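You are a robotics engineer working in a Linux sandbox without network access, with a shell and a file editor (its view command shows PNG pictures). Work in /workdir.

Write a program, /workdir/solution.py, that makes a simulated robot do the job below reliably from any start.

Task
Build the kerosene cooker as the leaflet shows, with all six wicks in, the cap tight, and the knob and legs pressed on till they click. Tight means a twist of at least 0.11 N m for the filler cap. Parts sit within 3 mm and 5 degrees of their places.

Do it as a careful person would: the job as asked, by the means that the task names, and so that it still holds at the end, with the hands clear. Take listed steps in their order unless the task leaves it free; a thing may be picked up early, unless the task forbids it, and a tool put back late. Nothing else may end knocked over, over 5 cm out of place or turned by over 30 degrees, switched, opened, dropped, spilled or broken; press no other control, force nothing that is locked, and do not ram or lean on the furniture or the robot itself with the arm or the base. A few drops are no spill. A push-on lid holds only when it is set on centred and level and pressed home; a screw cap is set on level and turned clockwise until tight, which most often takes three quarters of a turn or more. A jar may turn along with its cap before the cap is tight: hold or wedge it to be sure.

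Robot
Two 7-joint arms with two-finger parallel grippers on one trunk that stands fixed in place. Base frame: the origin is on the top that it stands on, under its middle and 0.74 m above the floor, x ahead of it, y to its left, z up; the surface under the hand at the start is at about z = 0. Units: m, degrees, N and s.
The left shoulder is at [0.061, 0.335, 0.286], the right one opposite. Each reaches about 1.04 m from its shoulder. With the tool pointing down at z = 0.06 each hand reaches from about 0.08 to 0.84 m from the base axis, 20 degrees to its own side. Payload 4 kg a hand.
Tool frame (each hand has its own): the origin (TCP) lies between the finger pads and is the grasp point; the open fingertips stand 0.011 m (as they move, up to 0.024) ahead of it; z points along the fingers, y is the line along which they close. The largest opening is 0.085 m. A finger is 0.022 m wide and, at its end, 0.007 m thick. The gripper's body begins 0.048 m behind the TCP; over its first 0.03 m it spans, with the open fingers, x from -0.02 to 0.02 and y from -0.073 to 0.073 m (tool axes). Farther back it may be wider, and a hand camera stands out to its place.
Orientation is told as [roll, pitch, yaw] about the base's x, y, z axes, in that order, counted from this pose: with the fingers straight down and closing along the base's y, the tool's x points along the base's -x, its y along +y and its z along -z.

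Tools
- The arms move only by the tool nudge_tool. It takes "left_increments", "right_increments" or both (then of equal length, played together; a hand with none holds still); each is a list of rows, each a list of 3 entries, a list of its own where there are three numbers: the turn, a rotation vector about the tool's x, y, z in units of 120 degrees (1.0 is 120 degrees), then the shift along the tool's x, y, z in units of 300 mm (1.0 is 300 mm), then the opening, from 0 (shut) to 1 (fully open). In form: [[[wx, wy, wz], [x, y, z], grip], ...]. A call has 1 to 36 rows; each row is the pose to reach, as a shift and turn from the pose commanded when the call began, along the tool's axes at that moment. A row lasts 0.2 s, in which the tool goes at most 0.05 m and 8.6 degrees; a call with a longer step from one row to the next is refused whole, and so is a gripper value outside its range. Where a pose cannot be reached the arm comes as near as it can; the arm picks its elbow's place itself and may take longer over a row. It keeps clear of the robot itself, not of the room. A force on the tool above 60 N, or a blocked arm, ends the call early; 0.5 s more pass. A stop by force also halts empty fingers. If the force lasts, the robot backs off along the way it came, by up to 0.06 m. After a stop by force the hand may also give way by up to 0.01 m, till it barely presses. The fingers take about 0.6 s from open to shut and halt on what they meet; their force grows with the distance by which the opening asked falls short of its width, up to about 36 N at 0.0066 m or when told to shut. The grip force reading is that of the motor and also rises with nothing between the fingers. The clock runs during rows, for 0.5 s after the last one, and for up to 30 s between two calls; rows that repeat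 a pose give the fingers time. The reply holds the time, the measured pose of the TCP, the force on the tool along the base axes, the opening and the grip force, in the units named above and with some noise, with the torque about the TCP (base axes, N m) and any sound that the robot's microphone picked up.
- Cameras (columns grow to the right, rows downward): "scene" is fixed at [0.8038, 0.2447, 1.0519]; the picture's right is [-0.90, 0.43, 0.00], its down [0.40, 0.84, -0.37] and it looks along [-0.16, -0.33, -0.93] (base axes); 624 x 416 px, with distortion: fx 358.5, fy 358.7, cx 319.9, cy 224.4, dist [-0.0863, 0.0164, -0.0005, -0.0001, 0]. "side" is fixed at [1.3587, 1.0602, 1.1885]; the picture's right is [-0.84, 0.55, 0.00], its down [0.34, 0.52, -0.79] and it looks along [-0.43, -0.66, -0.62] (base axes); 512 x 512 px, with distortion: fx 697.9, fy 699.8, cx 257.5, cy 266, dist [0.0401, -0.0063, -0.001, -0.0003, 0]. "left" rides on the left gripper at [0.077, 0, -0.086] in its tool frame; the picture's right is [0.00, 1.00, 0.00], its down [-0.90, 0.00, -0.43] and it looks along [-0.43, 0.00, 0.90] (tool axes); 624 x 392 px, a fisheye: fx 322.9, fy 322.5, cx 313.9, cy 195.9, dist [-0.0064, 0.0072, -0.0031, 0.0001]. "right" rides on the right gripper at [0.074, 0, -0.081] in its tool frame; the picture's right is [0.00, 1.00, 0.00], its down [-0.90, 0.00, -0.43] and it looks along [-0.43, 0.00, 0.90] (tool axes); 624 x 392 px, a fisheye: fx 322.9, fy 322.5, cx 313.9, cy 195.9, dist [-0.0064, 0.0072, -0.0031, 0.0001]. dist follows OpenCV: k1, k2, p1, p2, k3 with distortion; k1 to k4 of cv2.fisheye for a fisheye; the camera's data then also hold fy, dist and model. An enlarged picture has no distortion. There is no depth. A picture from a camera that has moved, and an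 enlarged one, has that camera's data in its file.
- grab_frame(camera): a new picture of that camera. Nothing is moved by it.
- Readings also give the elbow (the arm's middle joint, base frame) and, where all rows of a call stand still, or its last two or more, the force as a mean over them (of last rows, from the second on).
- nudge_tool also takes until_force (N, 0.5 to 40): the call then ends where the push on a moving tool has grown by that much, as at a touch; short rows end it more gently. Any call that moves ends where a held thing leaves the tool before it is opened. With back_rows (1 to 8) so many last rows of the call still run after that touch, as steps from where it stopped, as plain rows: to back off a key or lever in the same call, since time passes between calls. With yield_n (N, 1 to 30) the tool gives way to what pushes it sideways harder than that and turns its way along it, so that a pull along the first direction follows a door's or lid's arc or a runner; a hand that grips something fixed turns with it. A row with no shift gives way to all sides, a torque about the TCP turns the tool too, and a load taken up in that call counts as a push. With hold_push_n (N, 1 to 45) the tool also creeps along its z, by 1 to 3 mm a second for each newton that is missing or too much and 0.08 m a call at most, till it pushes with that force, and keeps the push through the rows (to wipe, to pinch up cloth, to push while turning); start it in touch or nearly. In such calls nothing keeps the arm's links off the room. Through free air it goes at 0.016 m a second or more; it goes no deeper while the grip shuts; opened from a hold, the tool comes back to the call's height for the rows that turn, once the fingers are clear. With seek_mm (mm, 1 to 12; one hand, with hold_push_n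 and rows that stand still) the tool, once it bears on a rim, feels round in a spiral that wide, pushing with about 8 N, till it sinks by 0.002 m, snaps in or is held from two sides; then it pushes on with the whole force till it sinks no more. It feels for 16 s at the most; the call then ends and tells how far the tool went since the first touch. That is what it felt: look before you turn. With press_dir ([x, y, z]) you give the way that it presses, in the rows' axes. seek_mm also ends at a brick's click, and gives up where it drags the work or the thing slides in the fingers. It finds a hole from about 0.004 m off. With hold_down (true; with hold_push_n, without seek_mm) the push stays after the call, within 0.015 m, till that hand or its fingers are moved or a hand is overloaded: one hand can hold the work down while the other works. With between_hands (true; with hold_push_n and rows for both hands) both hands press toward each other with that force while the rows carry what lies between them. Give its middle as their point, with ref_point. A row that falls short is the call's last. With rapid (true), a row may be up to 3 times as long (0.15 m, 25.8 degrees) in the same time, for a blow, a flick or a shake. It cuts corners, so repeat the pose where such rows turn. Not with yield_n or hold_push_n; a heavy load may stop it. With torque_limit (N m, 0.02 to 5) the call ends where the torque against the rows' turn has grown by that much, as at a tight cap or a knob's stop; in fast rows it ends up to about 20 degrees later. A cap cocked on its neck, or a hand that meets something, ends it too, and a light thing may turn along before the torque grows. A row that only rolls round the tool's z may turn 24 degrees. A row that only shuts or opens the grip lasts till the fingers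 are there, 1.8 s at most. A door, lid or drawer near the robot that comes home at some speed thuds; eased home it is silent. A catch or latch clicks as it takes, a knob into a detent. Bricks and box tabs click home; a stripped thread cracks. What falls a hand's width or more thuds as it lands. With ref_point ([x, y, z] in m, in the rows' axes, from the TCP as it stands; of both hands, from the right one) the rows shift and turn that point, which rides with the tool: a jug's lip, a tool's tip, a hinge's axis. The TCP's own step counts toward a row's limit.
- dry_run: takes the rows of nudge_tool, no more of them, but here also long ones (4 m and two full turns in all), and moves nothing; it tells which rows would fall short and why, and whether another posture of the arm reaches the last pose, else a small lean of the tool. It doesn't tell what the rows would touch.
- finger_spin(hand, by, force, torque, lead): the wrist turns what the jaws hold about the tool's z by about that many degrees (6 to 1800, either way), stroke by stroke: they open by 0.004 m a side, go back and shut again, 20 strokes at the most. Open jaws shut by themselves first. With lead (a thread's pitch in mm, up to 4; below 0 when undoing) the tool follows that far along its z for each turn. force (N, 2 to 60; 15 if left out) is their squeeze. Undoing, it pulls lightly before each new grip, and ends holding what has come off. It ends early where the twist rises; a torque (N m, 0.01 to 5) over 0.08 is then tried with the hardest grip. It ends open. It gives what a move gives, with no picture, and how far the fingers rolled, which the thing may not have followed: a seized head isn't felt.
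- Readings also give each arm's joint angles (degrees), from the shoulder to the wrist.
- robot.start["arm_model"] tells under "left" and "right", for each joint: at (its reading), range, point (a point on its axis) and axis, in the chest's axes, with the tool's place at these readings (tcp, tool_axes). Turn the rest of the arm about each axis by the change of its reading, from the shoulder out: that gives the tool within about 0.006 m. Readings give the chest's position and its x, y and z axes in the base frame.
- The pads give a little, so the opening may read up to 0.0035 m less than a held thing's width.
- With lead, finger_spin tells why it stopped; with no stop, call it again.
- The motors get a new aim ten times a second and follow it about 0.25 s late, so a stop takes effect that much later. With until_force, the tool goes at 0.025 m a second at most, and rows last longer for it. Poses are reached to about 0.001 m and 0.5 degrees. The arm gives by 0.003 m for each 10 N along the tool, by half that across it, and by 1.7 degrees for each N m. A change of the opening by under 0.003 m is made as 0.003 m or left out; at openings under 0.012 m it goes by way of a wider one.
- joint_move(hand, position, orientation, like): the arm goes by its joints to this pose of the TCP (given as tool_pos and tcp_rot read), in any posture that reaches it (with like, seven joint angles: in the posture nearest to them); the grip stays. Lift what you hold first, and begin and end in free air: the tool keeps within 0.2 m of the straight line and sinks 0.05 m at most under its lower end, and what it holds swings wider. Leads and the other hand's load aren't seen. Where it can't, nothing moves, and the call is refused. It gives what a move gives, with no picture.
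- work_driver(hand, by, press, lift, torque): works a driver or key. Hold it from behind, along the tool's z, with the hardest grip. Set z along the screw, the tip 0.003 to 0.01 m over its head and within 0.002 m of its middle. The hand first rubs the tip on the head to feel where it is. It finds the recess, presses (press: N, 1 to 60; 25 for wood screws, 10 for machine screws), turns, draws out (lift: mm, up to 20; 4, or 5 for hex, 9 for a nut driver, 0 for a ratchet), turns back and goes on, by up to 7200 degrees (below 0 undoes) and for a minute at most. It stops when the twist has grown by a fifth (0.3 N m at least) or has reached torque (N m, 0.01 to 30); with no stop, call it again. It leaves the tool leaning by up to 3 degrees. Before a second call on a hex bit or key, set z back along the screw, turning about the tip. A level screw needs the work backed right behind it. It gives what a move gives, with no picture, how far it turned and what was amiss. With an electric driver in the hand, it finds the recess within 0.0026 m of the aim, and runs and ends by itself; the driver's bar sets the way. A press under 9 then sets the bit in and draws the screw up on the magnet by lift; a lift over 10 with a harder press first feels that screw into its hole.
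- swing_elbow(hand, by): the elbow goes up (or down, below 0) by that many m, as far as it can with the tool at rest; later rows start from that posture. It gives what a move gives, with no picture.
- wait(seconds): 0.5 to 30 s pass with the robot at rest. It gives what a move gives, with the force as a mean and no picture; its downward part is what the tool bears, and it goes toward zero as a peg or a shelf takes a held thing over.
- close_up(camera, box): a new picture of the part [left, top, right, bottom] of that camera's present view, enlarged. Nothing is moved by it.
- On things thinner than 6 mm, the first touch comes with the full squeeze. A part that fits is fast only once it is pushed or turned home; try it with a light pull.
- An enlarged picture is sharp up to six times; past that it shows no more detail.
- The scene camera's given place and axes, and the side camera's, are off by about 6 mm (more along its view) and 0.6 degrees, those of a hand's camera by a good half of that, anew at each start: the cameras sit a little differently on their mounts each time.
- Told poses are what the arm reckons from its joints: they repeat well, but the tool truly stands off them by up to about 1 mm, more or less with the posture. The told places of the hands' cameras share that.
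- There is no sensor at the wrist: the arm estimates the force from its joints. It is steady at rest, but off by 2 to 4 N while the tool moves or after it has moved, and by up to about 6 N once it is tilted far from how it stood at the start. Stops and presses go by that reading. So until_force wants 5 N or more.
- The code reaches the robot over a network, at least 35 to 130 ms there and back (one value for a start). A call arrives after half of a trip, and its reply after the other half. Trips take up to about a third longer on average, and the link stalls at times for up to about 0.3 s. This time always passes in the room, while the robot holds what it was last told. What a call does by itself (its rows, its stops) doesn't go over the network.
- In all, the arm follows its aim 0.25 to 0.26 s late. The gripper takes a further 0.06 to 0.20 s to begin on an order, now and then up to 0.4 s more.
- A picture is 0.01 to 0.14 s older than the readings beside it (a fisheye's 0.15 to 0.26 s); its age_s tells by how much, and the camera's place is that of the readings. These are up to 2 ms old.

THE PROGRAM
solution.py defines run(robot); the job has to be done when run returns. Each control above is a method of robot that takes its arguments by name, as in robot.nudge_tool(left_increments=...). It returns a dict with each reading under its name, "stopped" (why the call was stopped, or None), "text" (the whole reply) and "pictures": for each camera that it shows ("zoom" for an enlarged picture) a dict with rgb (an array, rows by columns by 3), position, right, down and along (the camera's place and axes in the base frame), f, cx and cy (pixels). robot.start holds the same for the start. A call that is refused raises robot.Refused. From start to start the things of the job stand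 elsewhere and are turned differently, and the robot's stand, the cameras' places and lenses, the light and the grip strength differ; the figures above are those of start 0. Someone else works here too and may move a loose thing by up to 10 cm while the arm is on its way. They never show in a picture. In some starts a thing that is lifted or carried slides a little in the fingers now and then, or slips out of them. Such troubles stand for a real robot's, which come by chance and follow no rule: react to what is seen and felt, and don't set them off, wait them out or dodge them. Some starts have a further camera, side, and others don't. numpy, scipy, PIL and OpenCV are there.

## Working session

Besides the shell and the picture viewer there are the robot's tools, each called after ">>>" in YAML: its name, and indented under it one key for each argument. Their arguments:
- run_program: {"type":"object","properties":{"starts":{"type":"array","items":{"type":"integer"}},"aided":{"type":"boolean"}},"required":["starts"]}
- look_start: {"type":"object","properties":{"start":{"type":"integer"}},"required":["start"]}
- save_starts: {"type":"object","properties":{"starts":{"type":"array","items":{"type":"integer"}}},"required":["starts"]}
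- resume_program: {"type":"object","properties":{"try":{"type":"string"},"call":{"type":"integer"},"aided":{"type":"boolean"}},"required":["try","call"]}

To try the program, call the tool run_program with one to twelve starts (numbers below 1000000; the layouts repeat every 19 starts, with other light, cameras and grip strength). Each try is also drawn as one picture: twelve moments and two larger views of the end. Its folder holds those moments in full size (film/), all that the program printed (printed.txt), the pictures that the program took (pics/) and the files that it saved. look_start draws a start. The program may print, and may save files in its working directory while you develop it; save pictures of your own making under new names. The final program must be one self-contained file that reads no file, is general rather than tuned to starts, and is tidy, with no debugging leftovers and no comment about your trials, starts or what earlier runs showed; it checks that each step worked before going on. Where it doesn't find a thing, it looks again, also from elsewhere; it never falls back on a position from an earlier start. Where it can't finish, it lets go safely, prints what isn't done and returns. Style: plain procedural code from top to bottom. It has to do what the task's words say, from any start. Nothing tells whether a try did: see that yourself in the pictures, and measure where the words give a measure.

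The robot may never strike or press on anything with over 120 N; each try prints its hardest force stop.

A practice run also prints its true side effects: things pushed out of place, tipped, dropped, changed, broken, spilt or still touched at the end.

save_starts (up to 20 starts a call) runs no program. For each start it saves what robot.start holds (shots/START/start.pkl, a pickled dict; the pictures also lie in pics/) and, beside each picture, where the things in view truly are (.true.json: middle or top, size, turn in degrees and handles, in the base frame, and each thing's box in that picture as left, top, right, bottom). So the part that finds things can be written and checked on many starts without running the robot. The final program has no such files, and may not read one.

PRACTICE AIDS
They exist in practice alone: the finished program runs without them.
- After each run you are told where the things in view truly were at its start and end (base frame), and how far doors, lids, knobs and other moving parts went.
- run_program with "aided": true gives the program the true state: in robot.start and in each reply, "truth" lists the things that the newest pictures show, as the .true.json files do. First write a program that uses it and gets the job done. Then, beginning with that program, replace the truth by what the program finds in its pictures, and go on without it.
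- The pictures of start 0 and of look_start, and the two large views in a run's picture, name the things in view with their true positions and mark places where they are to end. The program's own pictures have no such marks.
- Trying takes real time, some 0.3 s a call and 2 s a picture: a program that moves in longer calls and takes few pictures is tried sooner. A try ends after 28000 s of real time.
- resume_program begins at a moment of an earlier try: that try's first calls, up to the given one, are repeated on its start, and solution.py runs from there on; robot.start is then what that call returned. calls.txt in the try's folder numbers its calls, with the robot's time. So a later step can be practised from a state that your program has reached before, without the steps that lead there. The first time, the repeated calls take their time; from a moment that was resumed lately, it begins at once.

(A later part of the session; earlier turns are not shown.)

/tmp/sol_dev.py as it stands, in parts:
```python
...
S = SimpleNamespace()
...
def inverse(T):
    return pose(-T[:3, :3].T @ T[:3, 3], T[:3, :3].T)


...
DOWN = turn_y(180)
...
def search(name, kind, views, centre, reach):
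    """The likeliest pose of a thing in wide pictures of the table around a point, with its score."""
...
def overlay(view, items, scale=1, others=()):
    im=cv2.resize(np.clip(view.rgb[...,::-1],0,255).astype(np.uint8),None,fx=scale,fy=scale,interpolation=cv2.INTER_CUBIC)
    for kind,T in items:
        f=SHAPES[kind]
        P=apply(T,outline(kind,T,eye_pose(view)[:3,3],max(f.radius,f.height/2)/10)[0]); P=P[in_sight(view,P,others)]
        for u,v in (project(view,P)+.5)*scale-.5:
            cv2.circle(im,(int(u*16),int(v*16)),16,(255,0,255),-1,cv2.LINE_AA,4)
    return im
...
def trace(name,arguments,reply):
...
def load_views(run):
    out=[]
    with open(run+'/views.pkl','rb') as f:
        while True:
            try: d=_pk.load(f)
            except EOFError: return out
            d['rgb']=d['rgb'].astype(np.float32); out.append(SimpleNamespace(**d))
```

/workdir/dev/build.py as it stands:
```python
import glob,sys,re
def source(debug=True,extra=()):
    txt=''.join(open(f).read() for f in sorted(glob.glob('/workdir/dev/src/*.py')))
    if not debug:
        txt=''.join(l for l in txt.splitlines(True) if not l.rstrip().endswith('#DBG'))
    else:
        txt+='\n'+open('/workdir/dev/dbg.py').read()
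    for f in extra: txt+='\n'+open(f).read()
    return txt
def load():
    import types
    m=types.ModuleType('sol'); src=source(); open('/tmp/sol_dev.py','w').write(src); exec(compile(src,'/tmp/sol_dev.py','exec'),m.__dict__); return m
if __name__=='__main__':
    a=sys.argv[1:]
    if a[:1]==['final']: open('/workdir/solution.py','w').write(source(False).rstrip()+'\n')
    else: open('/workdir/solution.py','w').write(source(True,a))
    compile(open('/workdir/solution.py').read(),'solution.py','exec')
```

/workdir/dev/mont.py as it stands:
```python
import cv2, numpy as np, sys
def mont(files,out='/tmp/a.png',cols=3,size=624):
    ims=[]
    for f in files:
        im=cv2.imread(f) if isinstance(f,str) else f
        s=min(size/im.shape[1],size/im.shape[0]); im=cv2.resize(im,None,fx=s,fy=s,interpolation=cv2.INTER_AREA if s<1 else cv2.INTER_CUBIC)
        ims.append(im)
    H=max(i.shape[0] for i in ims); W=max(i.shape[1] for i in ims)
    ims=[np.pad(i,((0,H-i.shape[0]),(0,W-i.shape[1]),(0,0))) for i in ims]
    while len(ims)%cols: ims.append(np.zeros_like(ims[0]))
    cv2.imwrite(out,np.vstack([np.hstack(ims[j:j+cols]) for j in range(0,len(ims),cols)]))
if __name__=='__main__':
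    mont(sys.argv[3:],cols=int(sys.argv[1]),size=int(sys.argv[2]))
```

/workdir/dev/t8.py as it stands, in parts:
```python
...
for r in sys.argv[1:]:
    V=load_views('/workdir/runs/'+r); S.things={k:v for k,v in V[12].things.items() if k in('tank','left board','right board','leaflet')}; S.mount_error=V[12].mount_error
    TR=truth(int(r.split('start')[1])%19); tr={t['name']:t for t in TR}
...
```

```bash
cd /workdir; cut -c1-420 runs/010_start8/notes.txt | tail -n +12
```

```text
[16 t43 r71 v6] cap 0.942 [710.0 -166.1 9.4] tilt 0.0 hd 64 yaw -0.0
[19 t61 r92 v7] tank [0.74] [538.8 37.8 -2.7] tilt 0.4 hd 167 yaw -0.0
[21 t65 r99 v8] tank [0.72] [538.4 37.6 -2.7] tilt 0.4 hd 122 yaw -0.0
[23 t69 r105 v9] tank [0.73] [537.0 38.0 -2.5] tilt 0.4 hd 65 yaw -0.0
[25 t73 r112 v10] tank [0.74] [537.3 39.6 -2.4] tilt 0.3 hd -18 yaw 0.1
[25 t73 r112 v10] calibration left [ 0.57 -0.46 -2.63 -0.12 -0.36  0.23  0.55 -1.03 -0.03 -0.36] [[-0.09, 0.03, -0.21, -0.06, -0.03, -0.04], [-0.01, -0.03, 0.01, -0.01, -0.01, 0.01], [0.07, -0.13, -0.01, -0.06, -0.03, -0.04], [0.03, 0.13, 0.2, 0.0, -0.05, 0.06]] [537.9 38.6 -0.0] tilt 0.0 hd 0 yaw -0.3
[30 t83 r125 v12] wick 0.476 0.471 [114.4 -0.1 8.9] tilt 0.0 hd -28 yaw 0.1
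[30 t83 r127 v12] ring 0.5 [545.9 282.7 9.5] tilt 0.3 hd 100 yaw 82.3
[30 t83 r130 v12] knob 0.836 [459.3 479.4 8.4] tilt 0.0 hd -17 yaw -0.1
[32 t94 r143 v13] take knob left lean 0 cost 1.782 0.631 [459.4 478.6 10.2] tilt 0.1 hd 153 yaw -0.8 [ 0.2 -0.8  1.7]
[38 t102 r154 v13] gripped 22.6 37.4
[41 t108 r168 v14] load 0.723 [496.5 113.0 86.1] tilt 0.3 hd -75 yaw -15.2 slid [-2.  -0.2 -0.2]
[41 t108 r168 v14] tank 0.777 [537.8 38.5 0.5] tilt 0.1 hd 41 yaw -0.2 [-0.1 -0.   0.5]
[47 t115 r182 v15] lowered [-0.3  0.  72.4] stopped in row 7 (left hand): the force on the tool changed by as much as was asked; the commanded pose now lies on the row's line, as far along as the tool got [-0.9, 0.0, 1.0]
[48 t118 r187 v15] push 12 [-0.3  0.  72.4] None [-4.1, 1.2, 12.2] ['stopped', 'text', 'time', 'chest position', 'chest axes', 'truth', 'pictures']
[49 t120 r192 v15] push 20 [ 2.7 -0.4 65.6] None [-2.4, 3.2, 15.3] ['stopped', 'text', 'time', 'chest position', 'chest axes', 'truth', 'pictures']
[50 t122 r196 v15] push 28 [ 2.8 -0.5 65.2] None [-5.8, 5.1, 27.7] ['stopped', 'text', 'time', 'chest position', 'chest axes', 'truth', 'pictures']
[51 t124 r201 v15] push 36 [ 4.3 -1.  58.2] None [-5.6, 5.4, 32.0] ['stopped', 'text', 'time', 'chest position', 'chest axes', 'truth', 'pictures']
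[54 t128 r208 v16] placed knob 0.651 [1.3 -0.0 63.5] tilt 0.6 hd 172 yaw -15.3 [([0.494, 0.113, 0.071], 0)]
[57 t138 r222 v17] take cap right lean 0 cost 1.251 0.741 [709.3 -166.3 8.9] tilt 0.2 hd -163 yaw 0.2 [-0.8 -0.2 -0.5]
[63 t146 r235 v17] gripped 25.7 37.0
[66 t152 r248 v18] load 0.706 [621.6 38.9 79.8] tilt 0.0 hd 15 yaw -0.1 slid [ 0.7  0.5 -0.2]
[66 t152 r248 v18] tank 0.697 [535.8 39.1 -0.1] tilt 0.1 hd -178 yaw -0.5 [-2.   0.6 -0.6]
[72 t159 r264 v19] lowered [ 0.4 -0.2 61.3] stopped in row 11 (right hand): the force on the tool changed by as much as was asked; the commanded pose now lies on the row's line, as far along as the tool got [2.2, 2.3, 2.3]
[73 t215 r366 v19] spin [-0.6 -1.  57.8] the twist at the wrist rose to the torque asked for ist_torque: [-0.01, 0.11, 0.0] | right_gripper_width: 0.0382 | right_finger_force: 0.1 | right_joint angles: [36.7, 62.1, 10.4, 44.7, -9.3, 74.3, -90.8] | right_elbow: [0.362, -0.1119, 0.481] | chest position: [0.0001, 0.0003, 0.2858] | chest axes: [[1.0, 0.0, 0.0], [0.0, 1.0, 0.0], [0.0, 0.0, 1.0]] | fingers rolled: 683.0 | 
[74 t227 r386 v19] spin [-0.5 -0.9 57.8] the twist at the wrist rose to the torque asked for _torque: [0.11, -0.09, -0.05] | right_gripper_width: 0.0386 | right_finger_force: 0.1 | right_joint angles: [37.0, 61.9, 11.2, 45.2, -10.0, 73.9, -94.5] | right_elbow: [0.3601, -0.1111, 0.4831] | chest position: [0.0001, 0.0003, 0.2858] | chest axes: [[1.0, 0.0, 0.0], [0.0, 1.0, 0.0], [0.0, 0.0, 1.0]] | fingers rolled: 2.0 | 
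[77 t230 r393 v20] placed cap 0.728 [-0.5 -0.2 58.4] tilt 0.9 hd 104 yaw -125.3 [([0.621, 0.038, 0.066], 0)]
[80 t240 r407 v21] take wick 1 left lean 0 cost 1.644 0.716 [677.1 219.7 8.1] tilt 0.1 hd 151 yaw 0.1 [ 0.4  0.3 -0.9]
[86 t249 r416 v21] gripped 7.4 36.6
[89 t254 r426 v22] load 0.676 [565.6 56.1 100.9] tilt 0.3 hd -168 yaw -15.2 slid [-1.9 -0.6 -0.1]
[89 t254 r426 v22] tank 0.806 [537.9 38.4 0.2] tilt 0.1 hd 91 yaw -0.3 [ 2.1 -0.7  0.3]
[95 t261 r439 v23] lowered [-0.4  0.8 85.4] stopped in row 9 (left hand): the force on the tool changed by as much as was asked; the commanded pose now lies on the row's line, as far along as the tool got [0.3, 0.4, 2.3]
[98 t265 r446 v24] placed wick 1 0.257 [0.3 0.9 82.2] tilt 2.1 hd -102 yaw -14.9 
[100 t269 r454 v25] take wick 2 left lean 0 cost 1.602 0.727 [681.9 259.1 8.1] tilt 0.1 hd 178 yaw 0.1 [ 0.4 -0.  -0.9]
[106 t277 r466 v25] gripped 8.2 36.4
[109 t282 r477 v26] load 0.697 [538.7 72.5 100.1] tilt 1.2 hd -140 yaw -15.3 slid [-2.2 -0.2  0.7]
[109 t282 r477 v26] tank 0.806 [537.8 38.4 0.5] tilt 0.1 hd 94 yaw -0.3 [-0.1 -0.   0.3]
[115 t290 r492 v27] lowered [-0.  -0.6 85. ] stopped in row 9 (left hand): the force on the tool changed by as much as was asked; the commanded pose now lies on the row's line, as far along as the tool got [-0.2, 1.4, 3.5]
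[118 t293 r498 v28] placed wick 2 0.235 [2.6 -0.4 85.8] tilt 7.2 hd 120 yaw -14.8 
[120 t297 r505 v29] take wick 3 left lean 0 cost 1.642 0.673 [686.7 299.0 8.0] tilt 0.0 hd 163 yaw 0.1 [ 0.3  0.1 -1. ]
[126 t306 r517 v29] gripped 7.4 37.0
[129 t312 r531 v30] load 0.674 [509.3 56.2 102.7] tilt 0.5 hd -167 yaw -15.5 slid [-1.8 -0.8 -0.1]
[129 t312 r531 v30] tank 0.754 [538.1 38.3 0.5] tilt 0.1 hd 82 yaw -0.5 [ 0.3 -0.1  0.1]
[135 t319 r544 v31] lowered [ 0.6  0.1 85.6] stopped in row 9 (left hand): the force on the tool changed by as much as was asked; the commanded pose now lies on the row's line, as far along as the tool got [-0.8, 0.9, 2.1]
[138 t323 r551 v32] placed wick 3 0.117 [1.3 -0.4 81.6] tilt 2.5 hd 62 yaw -15.0 
[140 t327 r557 v33] take wick 4 left lean 0 cost 1.712 0.711 [691.7 338.7 8.1] tilt 0.0 hd -161 yaw 0.1 [ 0.4  0.2 -0.9]
[146 t336 r567 v33] gripped 8.2 37.2
[149 t343 r579 v34] load 0.652 [506.8 22.7 100.3] tilt 0.6 hd -119 yaw -16.2 slid [-2.5 -0.3  0.1]
[149 t343 r579 v34] tank 0.769 [537.9 38.5 0.3] tilt 0.0 hd 147 yaw -0.5 [-0.2  0.2 -0.3]
[155 t350 r590 v35] lowered [-0.5  0.4 84.9] stopped in row 8 (left hand): the force on the tool changed by as much as was asked; the commanded pose now lies on the row's line, as far along as the tool got [-0.7, 1.3, 1.5]
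[158 t353 r596 v36] placed wick 4 0.369 [-1.5 -0.5 80.7] tilt 1.0 hd 8 yaw -15.2 
[160 t358 r602 v37] take wick 5 left lean 0 cost 1.759 0.722 [696.3 378.2 8.1] tilt 0.0 hd 139 yaw 0.1 [ 0.  -0.  -0.9]
[166 t366 r612 v37] gripped 7.4 36.9
[169 t373 r625 v38] load 0.643 [537.3 3.8 99.2] tilt 1.2 hd 137 yaw -15.2 slid [-2.4 -0.4  0.9]
[169 t373 r625 v38] tank 0.799 [538.1 38.7 0.4] tilt 0.0 hd -145 yaw -0.6 [0.2 0.2 0.2]
[175 t380 r637 v39] lowered [ 0.8 -0.3 84.8] stopped in row 9 (left hand): the force on the tool changed by as much as was asked; the commanded pose now lies on the row's line, as far along as the tool got [-0.2, 1.6, 1.3]
[178 t384 r644 v40] placed wick 5 0.299 [2.5 -2.1 88.0] tilt 6.5 hd 144 yaw -15.1 
[180 t389 r651 v41] take wick 6 left lean 0 cost 1.773 0.7 [701.1 418.2 7.9] tilt 0.1 hd -154 yaw 0.1 [-0.1  0.3 -1.1]
[186 t397 r661 v41] gripped 8.2 36.5
[189 t404 r673 v42] load 0.67 [569.3 19.8 102.9] tilt 0.5 hd -117 yaw -15.3 slid [-1.8  0.1 -0.9]
[189 t404 r673 v42] tank 0.773 [538.2 38.7 0.2] tilt 0.0 hd -99 yaw -0.8 [ 0.1 -0.  -0.2]
[195 t411 r685 v43] lowered [-0.9 -0.5 85.6] stopped in row 9 (left hand): the force on the tool changed by as much as was asked; the commanded pose now lies on the row's line, as far along as the tool got [0.2, 1.0, 2.2]
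[198 t414 r691 v44] placed wick 6 0.264 [-1.2 0.3 80.9] tilt 1.9 hd 57 yaw -14.5 
[198 t414 r691 v44] no plan small sleeve
[201 t425 r704 v45] take wide sleeve right lean 0 cost 1.212 0.874 [549.7 -217.5 9.6] tilt 0.1 hd 154 yaw -0.0 [ 0.2 -0.6  0.4]
[207 t433 r716 v45] gripped 3.9 33.1
[210 t438 r727 v46] load 0.113 [540.5 -67.4 150.8] tilt 1.9 hd -19 yaw -1.0 slid [ 0.7 -2.6 -2.6]
[210 t438 r727 v46] tank 0.73 [535.4 39.7 -0.0] tilt 0.0 hd -75 yaw -0.5 [-2.8  1.  -0.2]
[217 t451 r744 v47] lowered [-0.8 -0.1 58.8] None [1.0, 1.5, 1.3]
[220 t454 r751 v48] placed wide sleeve 0.108 [3.0 -0.9 52.8] tilt 6.6 hd 142 yaw 0.0 [([0.546, -0.126, 0.046], 11)]
[222 t458 r757 v49] take spreader right lean 0 cost 0.314 0.667 [702.2 -253.8 8.3] tilt 0.1 hd 44 yaw 0.2 [-1.1  0.5 -0.6]
[228 t466 r768 v49] gripped 14.8 37.2
[231 t473 r782 v50] load 0.679 [537.0 40.7 149.0] tilt 0.7 hd -140 yaw 14.2 slid [ 2.2  0.7 -2.2]
[231 t473 r782 v50] tank 0.768 [535.8 38.8 -0.2] tilt 0.0 hd 146 yaw -0.5 [ 0.4 -0.8 -0.1]
[237 t480 r797 v51] lowered [  0.3   0.8 122.1] None [-0.3, -1.0, 2.5]
[240 t484 r804 v52] placed spreader 0.17 [3.0 0.9 113.3] tilt 7.0 hd -173 yaw 15.0 [([0.535, 0.04, 0.093], 0)]
[242 t488 r811 v53] take shield right lean 0 cost 0.502 0.927 [539.0 -378.4 9.6] tilt 0.1 hd 140 yaw 0.0 [-0.2  0.7  0.7]
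[248 t496 r822 v53] gripped 3.9 33.7
[251 t503 r839 v54] load 0.584 [534.6 39.9 164.8] tilt 1.2 hd -51 yaw 74.4 slid [ 1.2 -0.8  1.9]
[251 t503 r839 v54] tank 0.786 [535.8 38.7 -0.1] tilt 0.0 hd 130 yaw -0.4 [ 0.  -0.1  0.1]
[258 t515 r864 v55] lowered [ 0.3  1.2 56.4] None [0.5, -0.4, 2.9]
[261 t518 r873 v56] placed shield 0.822 [-0.8 1.2 55.4] tilt 0.0 hd 121 yaw 74.7 [([0.536, 0.04, 0.105], 0)]
[263 t523 r881 v57] take leg 1 right lean 0 cost 1.537 0.765 [447.8 -344.1 9.0] tilt 0.0 hd 84 yaw -0.0 [-0.8  0.5  0. ]
[269 t532 r893 v57] gripped 12.1 36.3
[272 t540 r912 v58] load 0.696 [586.6 118.0 87.3] tilt 4.7 hd -142 yaw 29.4 slid [10.2  0.5 -1.1]
[272 t540 r912 v58] tank 0.178 [538.5 34.7 0.5] tilt 0.0 hd 81 yaw -0.0 [ 2.7 -4.   0.7]
[278 t547 r934 v59] lowered [ 4.  -0.3 82.2] stopped in row 3 (right hand): the force on the tool changed by as much as was asked; the commanded pose now lies on the row's line, as far along as the tool got [1.5, 0.8, 1.1]
[279 t549 r940 v59] push 12 [ 3.2 -3.6 78. ] None [0.4, -1.2, 11.1] ['stopped', 'text', 'time', 'chest position', 'chest axes', 'truth', 'pictures']
[280 t551 r946 v59] push 20 [ 2.6 -3.2 52.3] None [-0.1, -0.8, 8.9] ['stopped', 'text', 'time', 'chest position', 'chest axes', 'truth', 'pictures']
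[281 t554 r953 v59] push 28 [ 8.9  3.2 49.6] None [6.3, 6.5, 26.3] ['stopped', 'text', 'time', 'chest position', 'chest axes', 'truth', 'pictures']
[282 t556 r959 v59] push 36 [12.8  7.6 42.9] None [11.7, 10.6, 30.1] ['stopped', 'text', 'time', 'chest position', 'chest axes', 'truth', 'pictures']
[285 t559 r968 v60] placed leg 1 0.149 [10.0 9.7 38.0] tilt 2.9 hd -157 yaw 29.8 [([0.528, 0.081, 0.1], 47), ([0.448, -0.274, 0.07], 0)]
[287 t563 r975 v61] take leg 2 right lean 0 cost 0.707 0.717 [446.4 -273.8 9.0] tilt 0.0 hd -16 yaw -0.0 [-1.   0.7  0. ]
[293 t572 r985 v61] gripped 12.1 37.1
[296 t579 r997 v62] load 0.763 [454.5 34.7 83.0] tilt 0.7 hd 136 yaw -15.0 slid [1.8 1.1 0.9]
[296 t579 r998 v62] tank 0.79 [535.8 39.2 -0.1] tilt 0.1 hd -172 yaw -0.2 [-2.7  4.5 -0.6]
[302 t587 r1013 v63] lowered [ 0.6 -0.5 55.6] None [-0.2, -0.8, 3.2]
[303 t589 r1018 v63] push 12 [ 1.  -0.1 55.4] None [-0.9, -2.0, 10.8] ['stopped', 'text', 'time', 'chest position', 'chest axes', 'stops so far', 'truth', 'pictures']
[304 t591 r1024 v63] push 20 [ 0.7 -0.5 54.5] None [-2.4, -4.6, 20.2] ['stopped', 'text', 'time', 'chest position', 'chest axes', 'heard', 'stops so far', 'truth', 'pictures']
[305 t594 r1030 v63] push 28 [ 1.6 -0.9 45.1] None [-2.7, -7.4, 25.2] ['stopped', 'text', 'time', 'chest position', 'chest axes', 'stops so far', 'truth', 'pictures']
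[306 t596 r1035 v63] push 36 [ 2.3 -1.2 22.6] None [-1.8, -6.8, 26.8] ['stopped', 'text', 'time', 'chest position', 'chest axes', 'stops so far', 'truth', 'pictures']
[309 t600 r1044 v64] placed leg 2 0.196 [0.9 -1.1 17.3] tilt 1.4 hd 17 yaw -15.7 [([0.528, 0.081, 0.1], 47), ([0.452, 0.039, 0.116], 0)]
[311 t603 r1049 v65] take leg 3 right lean 0 cost 0.458 0.693 [445.3 -204.0 8.8] tilt 0.0 hd -6 yaw 0.0 [-0.9  0.6 -0.2]
[314 t610 r1056 v65] gripped 12.1 36.9
[317 t614 r1065 v66] load 0.769 [577.5 -34.1 83.6] tilt 0.8 hd -171 yaw -30.1 slid [1.3 0.6 1.5]
[317 t614 r1065 v66] tank 0.752 [535.7 39.5 -0.5] tilt 0.0 hd 130 yaw -0.5 [-0.1  0.2 -0.4]
[323 t623 r1081 v67] lowered [ 0.6 -0.2 55. ] None [1.3, 1.8, 4.2]
[324 t625 r1086 v67] push 12 [ 0.8 -0.3 54.9] None [0.0, 1.1, 11.7] ['stopped', 'text', 'time', 'chest position', 'chest axes', 'stops so far', 'truth', 'pictures']
[325 t627 r1092 v67] push 20 [ 1.1 -0.8 54. ] None [-3.7, -2.1, 19.4] ['stopped', 'text', 'time', 'chest position', 'chest axes', 'heard', 'stops so far', 'truth', 'pictures']
[326 t630 r1098 v67] push 28 [ 1.9 -0.7 49.4] None [-4.3, -3.2, 26.1] ['stopped', 'text', 'time', 'chest position', 'chest axes', 'stops so far', 'truth', 'pictures']
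[327 t632 r1104 v67] push 36 [ 3.2 -1.7 23.3] None [-3.9, -6.1, 24.6] ['stopped', 'text', 'time', 'chest position', 'chest axes', 'stops so far', 'truth', 'pictures']
[330 t636 r1112 v68] placed leg 3 0.374 [2.2 -0.7 19.5] tilt 0.2 hd 170 yaw -29.8 [([0.528, 0.081, 0.1], 47), ([0.452, 0.039, 0.116], 0)]
[333 t646 r1125 v69] take ring left lean -12 cost 2.282 0.729 [546.3 281.8 11.7] tilt 0.0 hd 144 yaw 82.4 [ 0.4 -0.9  2.2]
[339 t654 r1135 v69] gripped 5.9 36.2
[343 t661 r1149 v70] load 0.752 [537.3 38.1 163.2] tilt 3.1 hd 55 yaw 119.6 slid [-0.8  0.6 -0.5]
[343 t661 r1149 v70] tank 0.668 [538.3 38.2 -0.1] tilt 0.0 hd 126 yaw -0.6 [ 2.7 -1.3  0.3]
[349 t668 r1168 v71] lowered [ -0.6  -1.4 148.1] stopped in row 6 (left hand): the force on the tool changed by as much as was asked; the commanded pose now lies on the row's line, as far along as the tool got [0.2, 0.3, 6.7]
[352 t672 r1175 v72] placed ring 0.373 [0.2 -1.6 154.8] tilt 6.2 hd 170 yaw 120.4 [([0.527, 0.039, 0.175], 3)]
[353 t677 r1180 v72] end
```

```bash
cd /workdir
egrep -o 'heard[^]]*' runs/010_start8/trace.txt runs/010_start3/trace.txt; cut -c1-200 runs/010_start3/notes.txt | tail -n +19 | egrep -v 'gripped|spin| tank ' | sed 's/stopped in row.*got/STOP/; s/\[.stopped.*//' | cut -c16-
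```

```text
runs/010_start8/trace.txt:heard: snap', 'stops so far: 1, the hardest at 60 N'
runs/010_start8/trace.txt:heard: snap', 'stops so far: 1, the hardest at 60 N'
runs/010_start3/trace.txt:heard: snap'
runs/010_start3/trace.txt:heard: snap'
2] ring 0.59 [572.0 199.4 9.2] tilt 0.0 hd 117 yaw 23.4
2] knob 0.831 [667.1 366.4 9.1] tilt 0.0 hd -135 yaw -0.1
3] take knob left lean 0 cost 1.77 0.719 [668.6 366.7 10.2] tilt 0.1 hd 155 yaw -0.7 [1.5 0.2 1.1]
14] load 0.716 [479.9 -7.6 86.4] tilt 0.2 hd -23 yaw -57.5 slid [2.  0.4 0.3]
15] lowered [ 0.6 -0.6 73.7] stopped in row 7 (left hand): the force on the tool changed by as much as was asked; the commanded pose now lies on the row's line, as far along as the tool
15] push 12 [ 0.4 -0.9 73.2] None [-2.3, 2.0, 11.4] 
15] push 20 [-1.  -1.  63.8] None [-5.7, 3.3, 15.7] 
15] push 28 [-0.7 -1.4 61.6] None [-8.4, 5.3, 26.0] 
15] push 36 [-1.4 -1.9 52.6] None [-11.6, 7.6, 35.0] 
16] placed knob 0.259 [-1.6 -2.6 43.4] tilt 4.2 hd -159 yaw -60.0 [([0.472, -0.013, 0.066], 89)]
17] take cap right lean 0 cost 1.373 0.719 [700.8 -263.5 9.0] tilt 0.2 hd -104 yaw 0.3 [ 0.  -0.4 -0.3]
18] load 0.733 [612.3 -75.7 80.9] tilt 0.1 hd -26 yaw 32.0 slid [-0.5  0.1 -0.4]
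19] lowered [ 0.7 -0.1 66.6] stopped in row 7 (right hand): the force on the tool changed by as much as was asked; the commanded pose now lies on the row's line, as far along as the too
20] placed cap 0.692 [-1.3 -0.2 57.7] tilt 0.5 hd 111 yaw 144.2 [([0.612, -0.076, 0.066], 0)]
21] take wick 1 left lean 0 cost 1.732 0.715 [703.5 342.2 7.9] tilt 0.1 hd 171 yaw 0.1 [ 1.  -0.3 -1.1]
22] load 0.705 [557.5 -60.8 102.0] tilt 1.1 hd 172 yaw -12.8 slid [2.3 0.1 0.7]
23] lowered [ 0.8 -0.  64.6] None [2.7, 2.1, 6.6]
24] placed wick 1 0.638 [-1.1 -0.3 65.5] tilt 1.1 hd 178 yaw -15.1 
25] take wick 2 left lean 0 cost 1.728 0.718 [701.2 302.2 8.1] tilt 0.1 hd 167 yaw 0.1 [ 0.6 -0.4 -0.9]
v26] load 0.646 [525.2 -46.3 100.0] tilt 1.3 hd -149 yaw -12.6 slid [2.2 0.3 1.6]
v27] lowered [ 0.8  0.2 63.9] None [-0.7, 1.5, 5.2]
v28] placed wick 2 0.275 [0.4 -0.4 59.7] tilt 5.1 hd -2 yaw -14.9 
v29] take wick 3 left lean 0 cost 1.71 0.725 [699.2 262.3 8.1] tilt 0.1 hd -168 yaw 0.1 [ 0.6 -0.3 -0.9]
v30] load 0.532 [495.9 -64.6 100.2] tilt 1.4 hd 172 yaw -12.9 slid [1.5 0.4 2.4]
v31] lowered [ 0.5 -0.4 63.5] None [0.5, 1.4, 5.5]
v32] placed wick 3 0.687 [-1.4 -0.8 64.9] tilt 0.7 hd -177 yaw -15.2 
v33] take wick 4 left lean 0 cost 1.707 0.704 [696.9 222.4 8.0] tilt 0.1 hd 146 yaw 0.1 [ 0.2 -0.3 -1. ]
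v34] load 0.726 [497.5 -97.4 97.9] tilt 1.9 hd 157 yaw -13.0 slid [2.  0.  2.4]
v35] lowered [ 0.7 -0.7 63.5] None [-1.0, 1.8, 4.7]
v36] placed wick 4 0.732 [-1.0 -0.6 64.8] tilt 1.1 hd 172 yaw -15.4 
v37] take wick 5 left lean 0 cost 1.682 0.713 [695.1 182.3 8.1] tilt 0.1 hd 149 yaw 0.1 [ 0.3 -0.4 -0.9]
v38] load 0.693 [527.1 -113.9 99.7] tilt 1.5 hd -156 yaw -12.8 slid [ 1.8 -0.2  1.9]
v39] lowered [ 0.6  0.2 64.2] None [-0.4, 1.5, 5.0]
v40] placed wick 5 0.665 [-0.7 0.1 65.1] tilt 1.8 hd 175 yaw -15.1 
v41] take wick 6 left lean 0 cost 1.622 0.73 [693.0 142.4 8.2] tilt 0.1 hd 132 yaw 0.1 [ 0.1 -0.4 -0.8]
v42] load 0.67 [556.3 -96.3 100.4] tilt 0.6 hd 179 yaw -13.3 slid [2.5 0.2 0.8]
v43] lowered [ 1.4 -0.2 82.6] stopped in row 11 (left hand): the force on the tool changed by as much as was asked; the commanded pose now lies on the row's line, as far along as the to
v44] placed wick 6 0.298 [0.7 0.0 85.0] tilt 2.0 hd 62 yaw -15.5 
v45] take small sleeve right lean 0 cost 0.667 0.022 [658.5 -417.1 9.2] tilt 0.0 hd -8 yaw -0.0 [-2.5  0.3  0. ]
v46] load 0.136 [524.8 -81.5 116.7] tilt 0.6 hd 6 yaw 16.1 slid [-3.2  0.9 -0.5]
v47] lowered [-1.  -0.1 65.5] None [-0.3, 1.1, 0.4]
v48] placed small sleeve 0.116 [-3.2 3.8 63.5] tilt 5.4 hd -74 yaw 14.4 [([0.631, -0.399, 0.042], 0)]
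v49] take wide sleeve right lean 0 cost 1.014 0.878 [552.7 -268.9 10.3] tilt 0.1 hd 177 yaw -0.1 [ 0.3 -0.3  0.9]
v50] load 0.883 [530.7 -79.0 147.1] tilt 0.6 hd -132 yaw -13.3 slid [-0.5 -0.3  0.5]
v51] lowered [-0.1  0.6 61.6] None [-0.9, 0.1, 4.8]
v52] placed wide sleeve 0.968 [1.0 -0.7 61.6] tilt 0.1 hd -1 yaw -15.0 [([0.529, -0.079, 0.099], 0)]
v53] take spreader right lean 0 cost 0.686 0.665 [701.5 -331.3 8.5] tilt 0.1 hd 24 yaw 0.1 [-0.4  0.8 -0.4]
v54] load 0.698 [529.3 -81.3 149.0] tilt 0.6 hd 112 yaw 16.9 slid [-0.1 -0.3 -1.3]
v55] lowered [  0.1   0.1 121.4] None [-0.7, 0.5, 0.1]
v56] placed spreader 0.128 [1.6 0.7 127.6] tilt 2.2 hd 109 yaw 14.9 [([0.529, -0.079, 0.093], 0)]
v57] take shield right lean -22 cost 4.394 0.773 [546.7 -416.5 9.3] tilt 0.1 hd 112 yaw 0.0 [-0.2  0.4  0.4]
v58] load 0.672 [533.2 -76.2 166.9] tilt 0.9 hd 146 yaw 121.5 slid [ 2.7  0.6 -1.6]
v59] lowered [-0.1  0.8 55. ] None [-2.7, 0.4, 1.5]
v60] placed shield 0.766 [1.2 0.8 55.6] tilt 0.1 hd -57 yaw 119.9 [([0.53, -0.078, 0.105], 0)]
v61] take leg 1 right lean 0 cost 0.559 0.743 [445.8 -279.3 8.8] tilt 0.0 hd 16 yaw 0.0 [-0.8 -0.3 -0.2]
 v62] load 0.762 [571.2 -5.0 84.9] tilt 0.3 hd -108 yaw 46.7 slid [-0.1  0.4 -0.8]
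 v63] lowered [-0.7 -0.  56.8] None [-2.1, 0.5, 4.5]
 v63] push 12 [ 1.5  1.8 56.4] None [-2.5, 1.0, 11.4] 
 v63] push 20 [ 2.2  3.1 51. ] None [-2.5, 1.7, 16.0] 
 v63] push 28 [ 1.5  3.2 24.6] None [-3.5, 0.1, 17.6] 
 v63] push 36 [ 2.1  3.6 24.3] None [-10.3, -3.4, 35.9] 
 v64] placed leg 1 0.355 [3.7 3.4 33.6] tilt 2.2 hd -124 yaw 45.4 [([0.446, -0.419, 0.07], 0), ([0.446, -0.349, 0.07], 0)]
 v65] take leg 2 right lean 0 cost 0.472 0.727 [446.0 -349.3 8.9] tilt 0.0 hd 13 yaw 0.0 [-0.7 -0.3 -0.1]
 v66] load 0.748 [440.2 -82.7 85.1] tilt 2.2 hd 11 yaw 1.7 slid [-5.  -0.4 -1.3]
 v67] lowered [ 0.4  0.4 71.9] stopped in row 5 (right hand): the force on the tool changed by as much as was asked; the commanded pose now lies on the row's line, as far along as the t
 v67] push 12 [ 2.1  0.6 71.8] None [-0.7, 0.2, 11.0] 
 v67] push 20 [ 4.   0.5 68.8] None [0.6, 0.2, 16.5] 
 v67] push 28 [ 5.1  0.4 46.9] None [0.0, -1.1, 17.8] 
 v67] push 36 [ 6.   0.9 40.9] None [-5.5, -3.4, 35.5] 
 v68] placed leg 2 0.128 [5.3 -2.2 43.3] tilt 3.9 hd 86 yaw -0.1 [([0.446, -0.419, 0.07], 0), ([0.384, -0.176, 0.006], 90)]
 v69] take leg 3 right lean 0 cost 0.526 0.772 [446.2 -419.0 8.7] tilt 0.0 hd 2 yaw 0.0 [-0.7 -0.  -0.3]
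 v70] load 0.825 [575.7 -151.2 86.5] tilt 0.3 hd -151 yaw -13.3 slid [-0.1 -0.5 -1.9]
 v71] lowered [ 0.6  0.2 57.8] None [-0.9, 0.4, 5.4]
 v71] push 12 [ 1.3  0.4 57.7] None [-1.9, -0.1, 11.1] 
 v71] push 20 [ 0.8  0.5 56.6] None [-4.8, -1.0, 19.2] 
 v71] push 28 [ 2.1 -0.6 32.6] None [-1.4, -0.9, 15.4] 
 v71] push 36 [ 1.7 -0.3 25.5] None [-9.6, -4.1, 35.9] 
 v72] placed leg 3 0.466 [2.2 -1.1 34.0] tilt 0.8 hd 159 yaw -14.9 [([0.574, -0.151, 0.116], 0), ([0.384, -0.176, 0.006], 90)]
 v73] take ring right lean 22 cost 2.868 0.632 [575.5 200.0 9.8] tilt 0.1 hd 168 yaw 23.6 [3.5 0.7 0.6]
 v74] load 0.482 [530.6 -79.0 172.7] tilt 2.1 hd -166 yaw 1.7 slid [-1.  -0.9 -0. ]
 v75] lowered [  0.5   0.3 162.7] stopped in row 6 (right hand): the force on the tool changed by as much as was asked; the commanded pose now lies on the row's line, as far along as th
 v76] placed ring 0.499 [-0.3 -0.7 165.3] tilt 0.1 hd -168 yaw 0.2 [([0.518, -0.079, 0.168], 11)]
 v76] end
```

```bash
cd /workdir/dev && cat > show.py <<'E'
import build,sys; globals().update(build.load().__dict__)
from mont import mont
# show.py RUN COLS SIZE v1 v2 ... : overlays the state noted at the NEXT view (suffix r = raw)
V=load_views('/workdir/runs/'+sys.argv[1]); ims=[]
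for a in sys.argv[4:]:
    i=int(a.rstrip('rn')); v=V[i]; n=V[min(i+1,len(V)-1)] if a.endswith('n') else v
    S.mount_error=v.mount_error; S.held={}
    items=[] if a.endswith('r') else [kT for k,kT in n.things.items() if k not in [h['name'] for h in v.held.values()]]+[(h['kind'],v.tool@n.held.get(k,h)['pose']) for k,h in v.held.items() if k==v.camera]
    im=overlay(v,items); cv2.putText(im,a,(5,20),0,.7,(0,0,255),2); ims.append(im)
mont(ims,cols=int(sys.argv[2]),size=int(sys.argv[3]))
E
python3 show.py 010_start8 3 624 13n 14n 15 21n 22n 23
```

```text
(no output)
```

View /tmp/a.png

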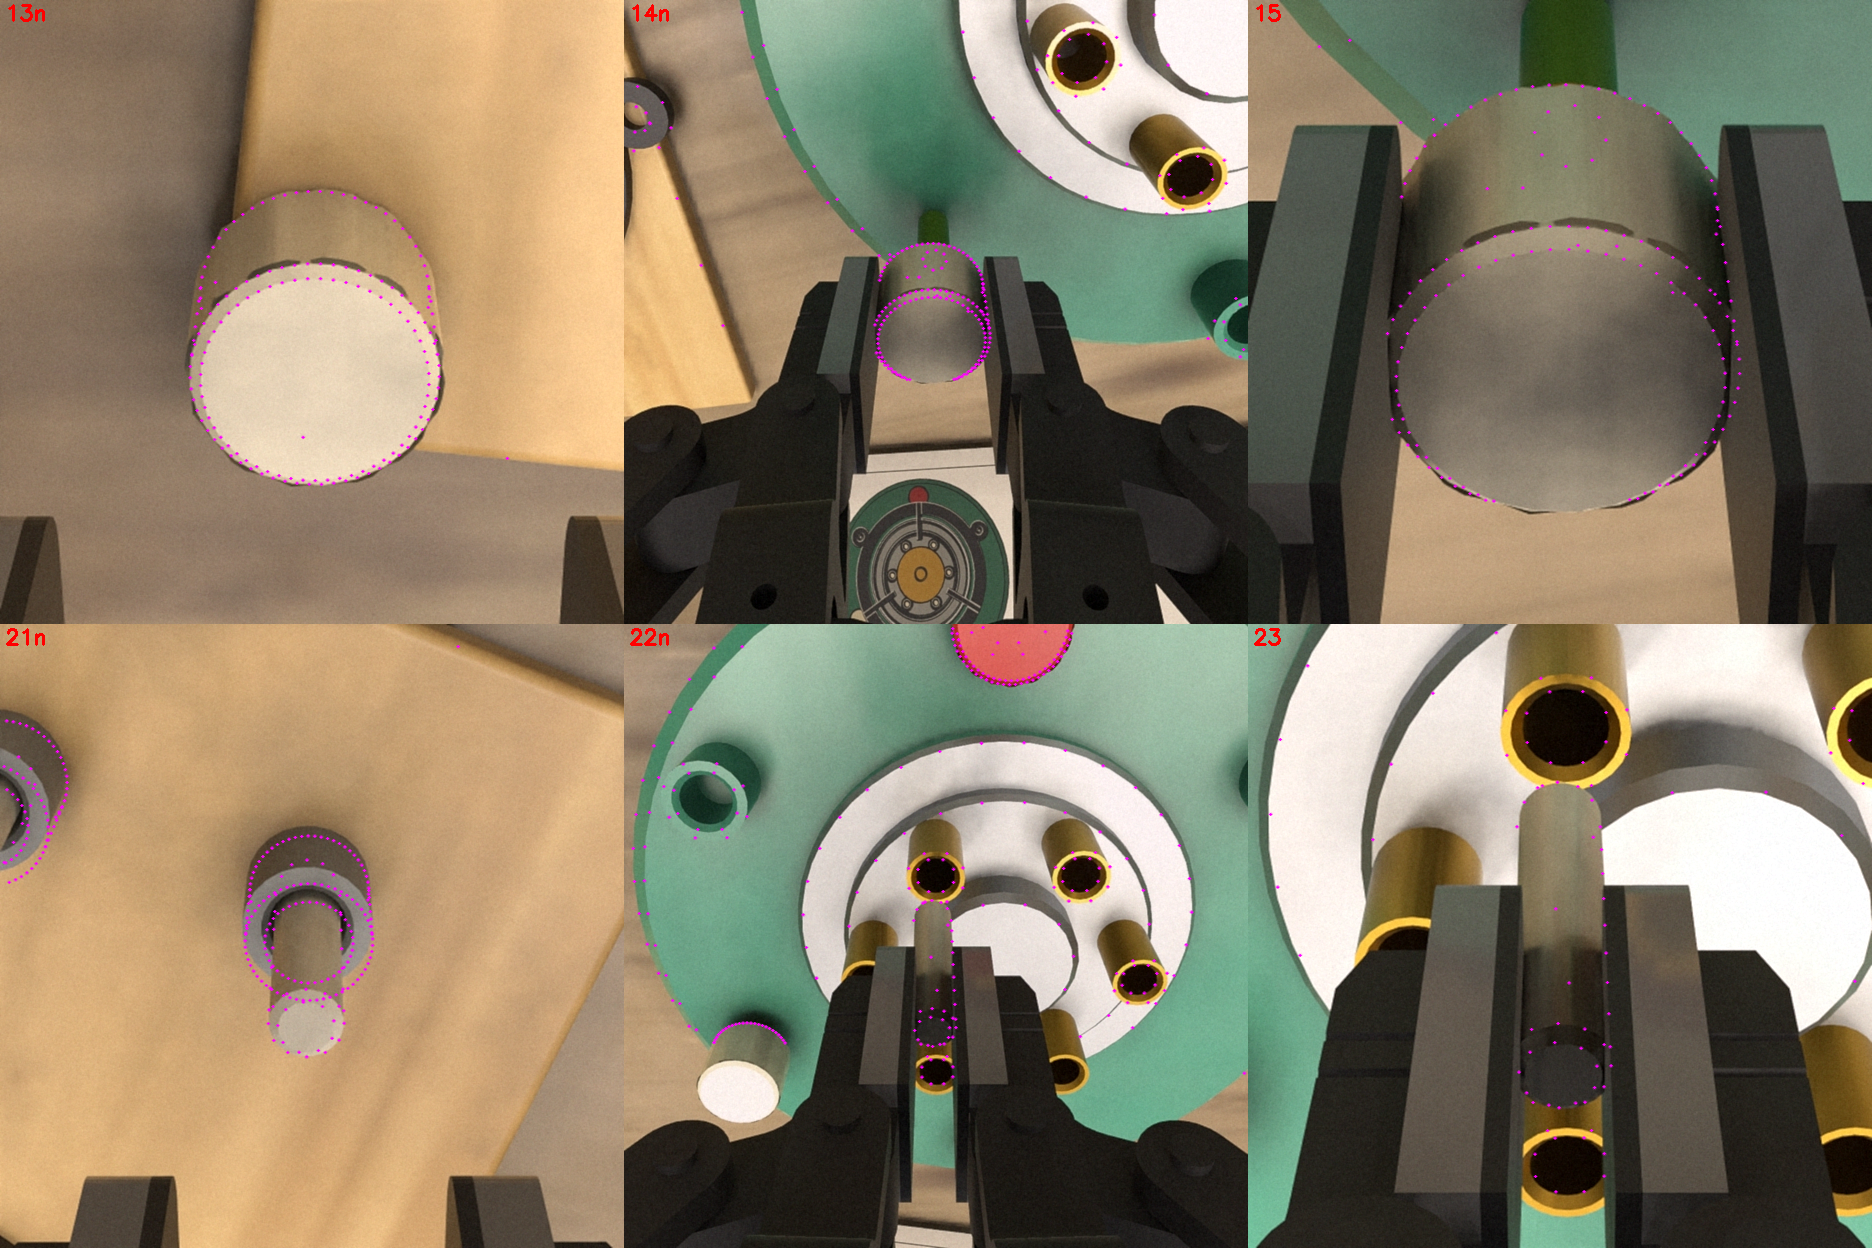

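```bash
cd /workdir/dev && cat > t11.py <<'E'
import build,sys,re,pickle; globals().update(build.load().__dict__)
for run,st in (('010_start8',8),('010_start3',3)):
    V=load_views('/workdir/runs/'+run)
    L={int(l.split()[0]):l for l in open('/workdir/runs/%s/trace.txt'%run)}
    for i in (13,14,17,18,21,22):
        v=V[i]; l=L[v.call-1]
        p=np.array(re.search(r' p\[(.*?)\]',l).group(1).split(),float)
        print(run,i,v.camera,np.round(v.tool[:3,3]*1000-p,2),np.round(Rotation.from_matrix((v.tool@DOWN)[:3,:3]).as_euler('xyz',degrees=True),2),re.search(r'rot\[.*?\]',l).group(0),np.round((inverse(v.tool)@v.told)[:3,3]*1000,2),np.round(v.mount_error[v.camera][:3,3]*1000,1))
    s=pickle.load(open('/workdir/shots/%d/start.pkl'%st,'rb')); print({k:v for k,v in s['pictures']['left'].items() if k!='rgb'},s['left_tool_pos'],s['left_tcp_rot'])
E
python3 t11.py; sed -n '/^80 /,/^97 /p' ../runs/010_start8/trace.txt | cut -c1-170; cat ../runs/010_start8/pics/*zoom.json | head -c 900
```

```text
010_start8 13 left [ 2.3  -0.57  0.1 ] [ -0.03   0.   179.94] rot[0.0, 0.0, 179.9] [ 75.5  -0.2 -85.6] [ 0.6 -0.5 -2.6]
010_start8 14 left [ 2.47 -0.57  0.31] [  0.22  -0.01 164.84] rot[0.2, 0.0, 164.8] [ 75.5  -0.2 -85.6] [ 0.6 -0.5 -2.6]
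010_start8 17 right [-1.27  0.29  0.71] [  -0.1    -0.15 -119.98] rot[-0.2, -0.2, -120.0] [ 77.5   0.7 -86.3] [ 0.8 -1.5  6. ]
010_start8 18 right [-1.83  0.04  0.01] [  -0.08   -0.08 -119.92] rot[-0.1, -0.1, -120.0] [ 77.5   0.7 -86.3] [ 0.8 -1.5  6. ]
010_start8 21 left [2.28 0.26 0.4 ] [  -0.07    0.   -165.08] rot[-0.1, 0.0, -165.1] [ 75.5  -0.2 -85.6] [ 0.6 -0.5 -2.6]
010_start8 22 left [ 2.22 -0.45 -0.03] [  0.06  -0.06 179.66] rot[0.1, -0.1, 179.7] [ 75.5  -0.2 -85.6] [ 0.6 -0.5 -2.6]
{'position': array([0.3273, 0.6529, 0.379 ]), 'right': array([0.0016, 1.    , 0.0004]), 'down': array([ 0.9027, -0.0016,  0.4302]), 'along': array([ 0.4302, -0.0004, -0.9027]), 'f': 322.9, 'cx': 313.9, 'cy': 195.9, 'fy': 322.5, 'dist': array([-0.0064,  0.0072, -0.0031,  0.0001]), 'model': 'fisheye', 'age_s': 0.164} [0.4028, 0.6531, 0.2934] [0.0, 0.0, 0.0]
010_start3 13 left [-1.27 -1.35  0.46] [ -0.07   0.   -89.97] rot[0.0, 0.1, -90.0] [ 77.85  -0.1  -85.64] [ 1.9  0.1 -1.5]
010_start3 14 left [-2.22 -0.66  0.63] [  -0.14   -0.19 -147.45] rot[-0.1, 0.0, -147.5] [ 77.85  -0.1  -85.64] [ 1.9  0.1 -1.5]
010_start3 17 right [0.91 0.39 0.08] [ -0.    -0.24 -89.93] rot[0.0, -0.1, -89.9] [ 75.75  -0.43 -86.63] [ 1.   0.4 -4.3]
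010_start3 18 right [0.49 0.4  0.08] [ -0.1    0.07 -57.85] rot[0.0, 0.2, -57.8] [ 75.75  -0.43 -86.63] [ 1.   0.4 -4.3]
010_start3 21 left [-2.3  -0.59  0.31] [   0.03   -0.25 -164.92] rot[0.0, -0.1, -165.0] [ 77.85  -0.1  -85.64] [ 1.9  0.1 -1.5]
010_start3 22 left [-2.27 -0.35  0.59] [   0.07    0.28 -177.82] rot[0.1, 0.4, -177.8] [ 77.85  -0.1  -85.64] [ 1.9  0.1 -1.5]
{'position': array([0.2683, 0.53  , 0.4525]), 'right': array([0.0005, 1.    , 0.0004]), 'down': array([ 0.9025, -0.0007,  0.4307]), 'along': array([ 0.4307,  0.0001, -0.9025]), 'f': 322.9, 'cx': 313.9, 'cy': 195.9, 'fy': 322.5, 'dist': array([-0.0064,  0.0072, -0.0031,  0.0001]), 'model': 'fisheye', 'age_s': 0.173} [0.3463, 0.5301, 0.367] [0.0, -0.1, 0.0]
{"position": [1.0091, 0.1908, 1.1769], "right": [-0.2116, 0.9774, 0.0], "down": [0.9128, 0.1976, -0.3574], "along": [-0.3493, -0.0756, -0.9339], "f": 459.0, "cx": 337.8, "cy": 254.8, "age_s": 0.115}{"position": [0.535, 0.0315, 0.3289], "right": [0.7356, 0.6774, -0.0056], "down": [0.6667, -0.7224, 0.1834], "along": [0.1202, -0.1387, -0.983], "f": 513.1, "cx": 311.6, "cy": 457.5, "age_s": 0.215}{"position": [0.5316, 0.018, 0.2587], "right": [0.9924, -0.123, -0.0], "down": [-0.1227, -0.9893, -0.078], "along": [0.0095, 0.0774, -0.9969], "f": 478.5, "cx": 308.1, "cy": 328.7, "age_s": 0.196}{"position": [0.5701, 0.045, 0.3175], "right": [0.2204, -0.9754, -0.0047], "down": [-0.8799, -0.2009, 0.4306], "along": [-0.421, -0.0907, -0.9025], "f": 609.4, "cx": 308.8, "cy": 540.2, "age_s": 0.194}{"position": [0.5488, 0.0203, 0.2688], "right": [-0.8418, -0.5399, 0.0019], "down": [-0.5311, 0.8287, 0.176
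```

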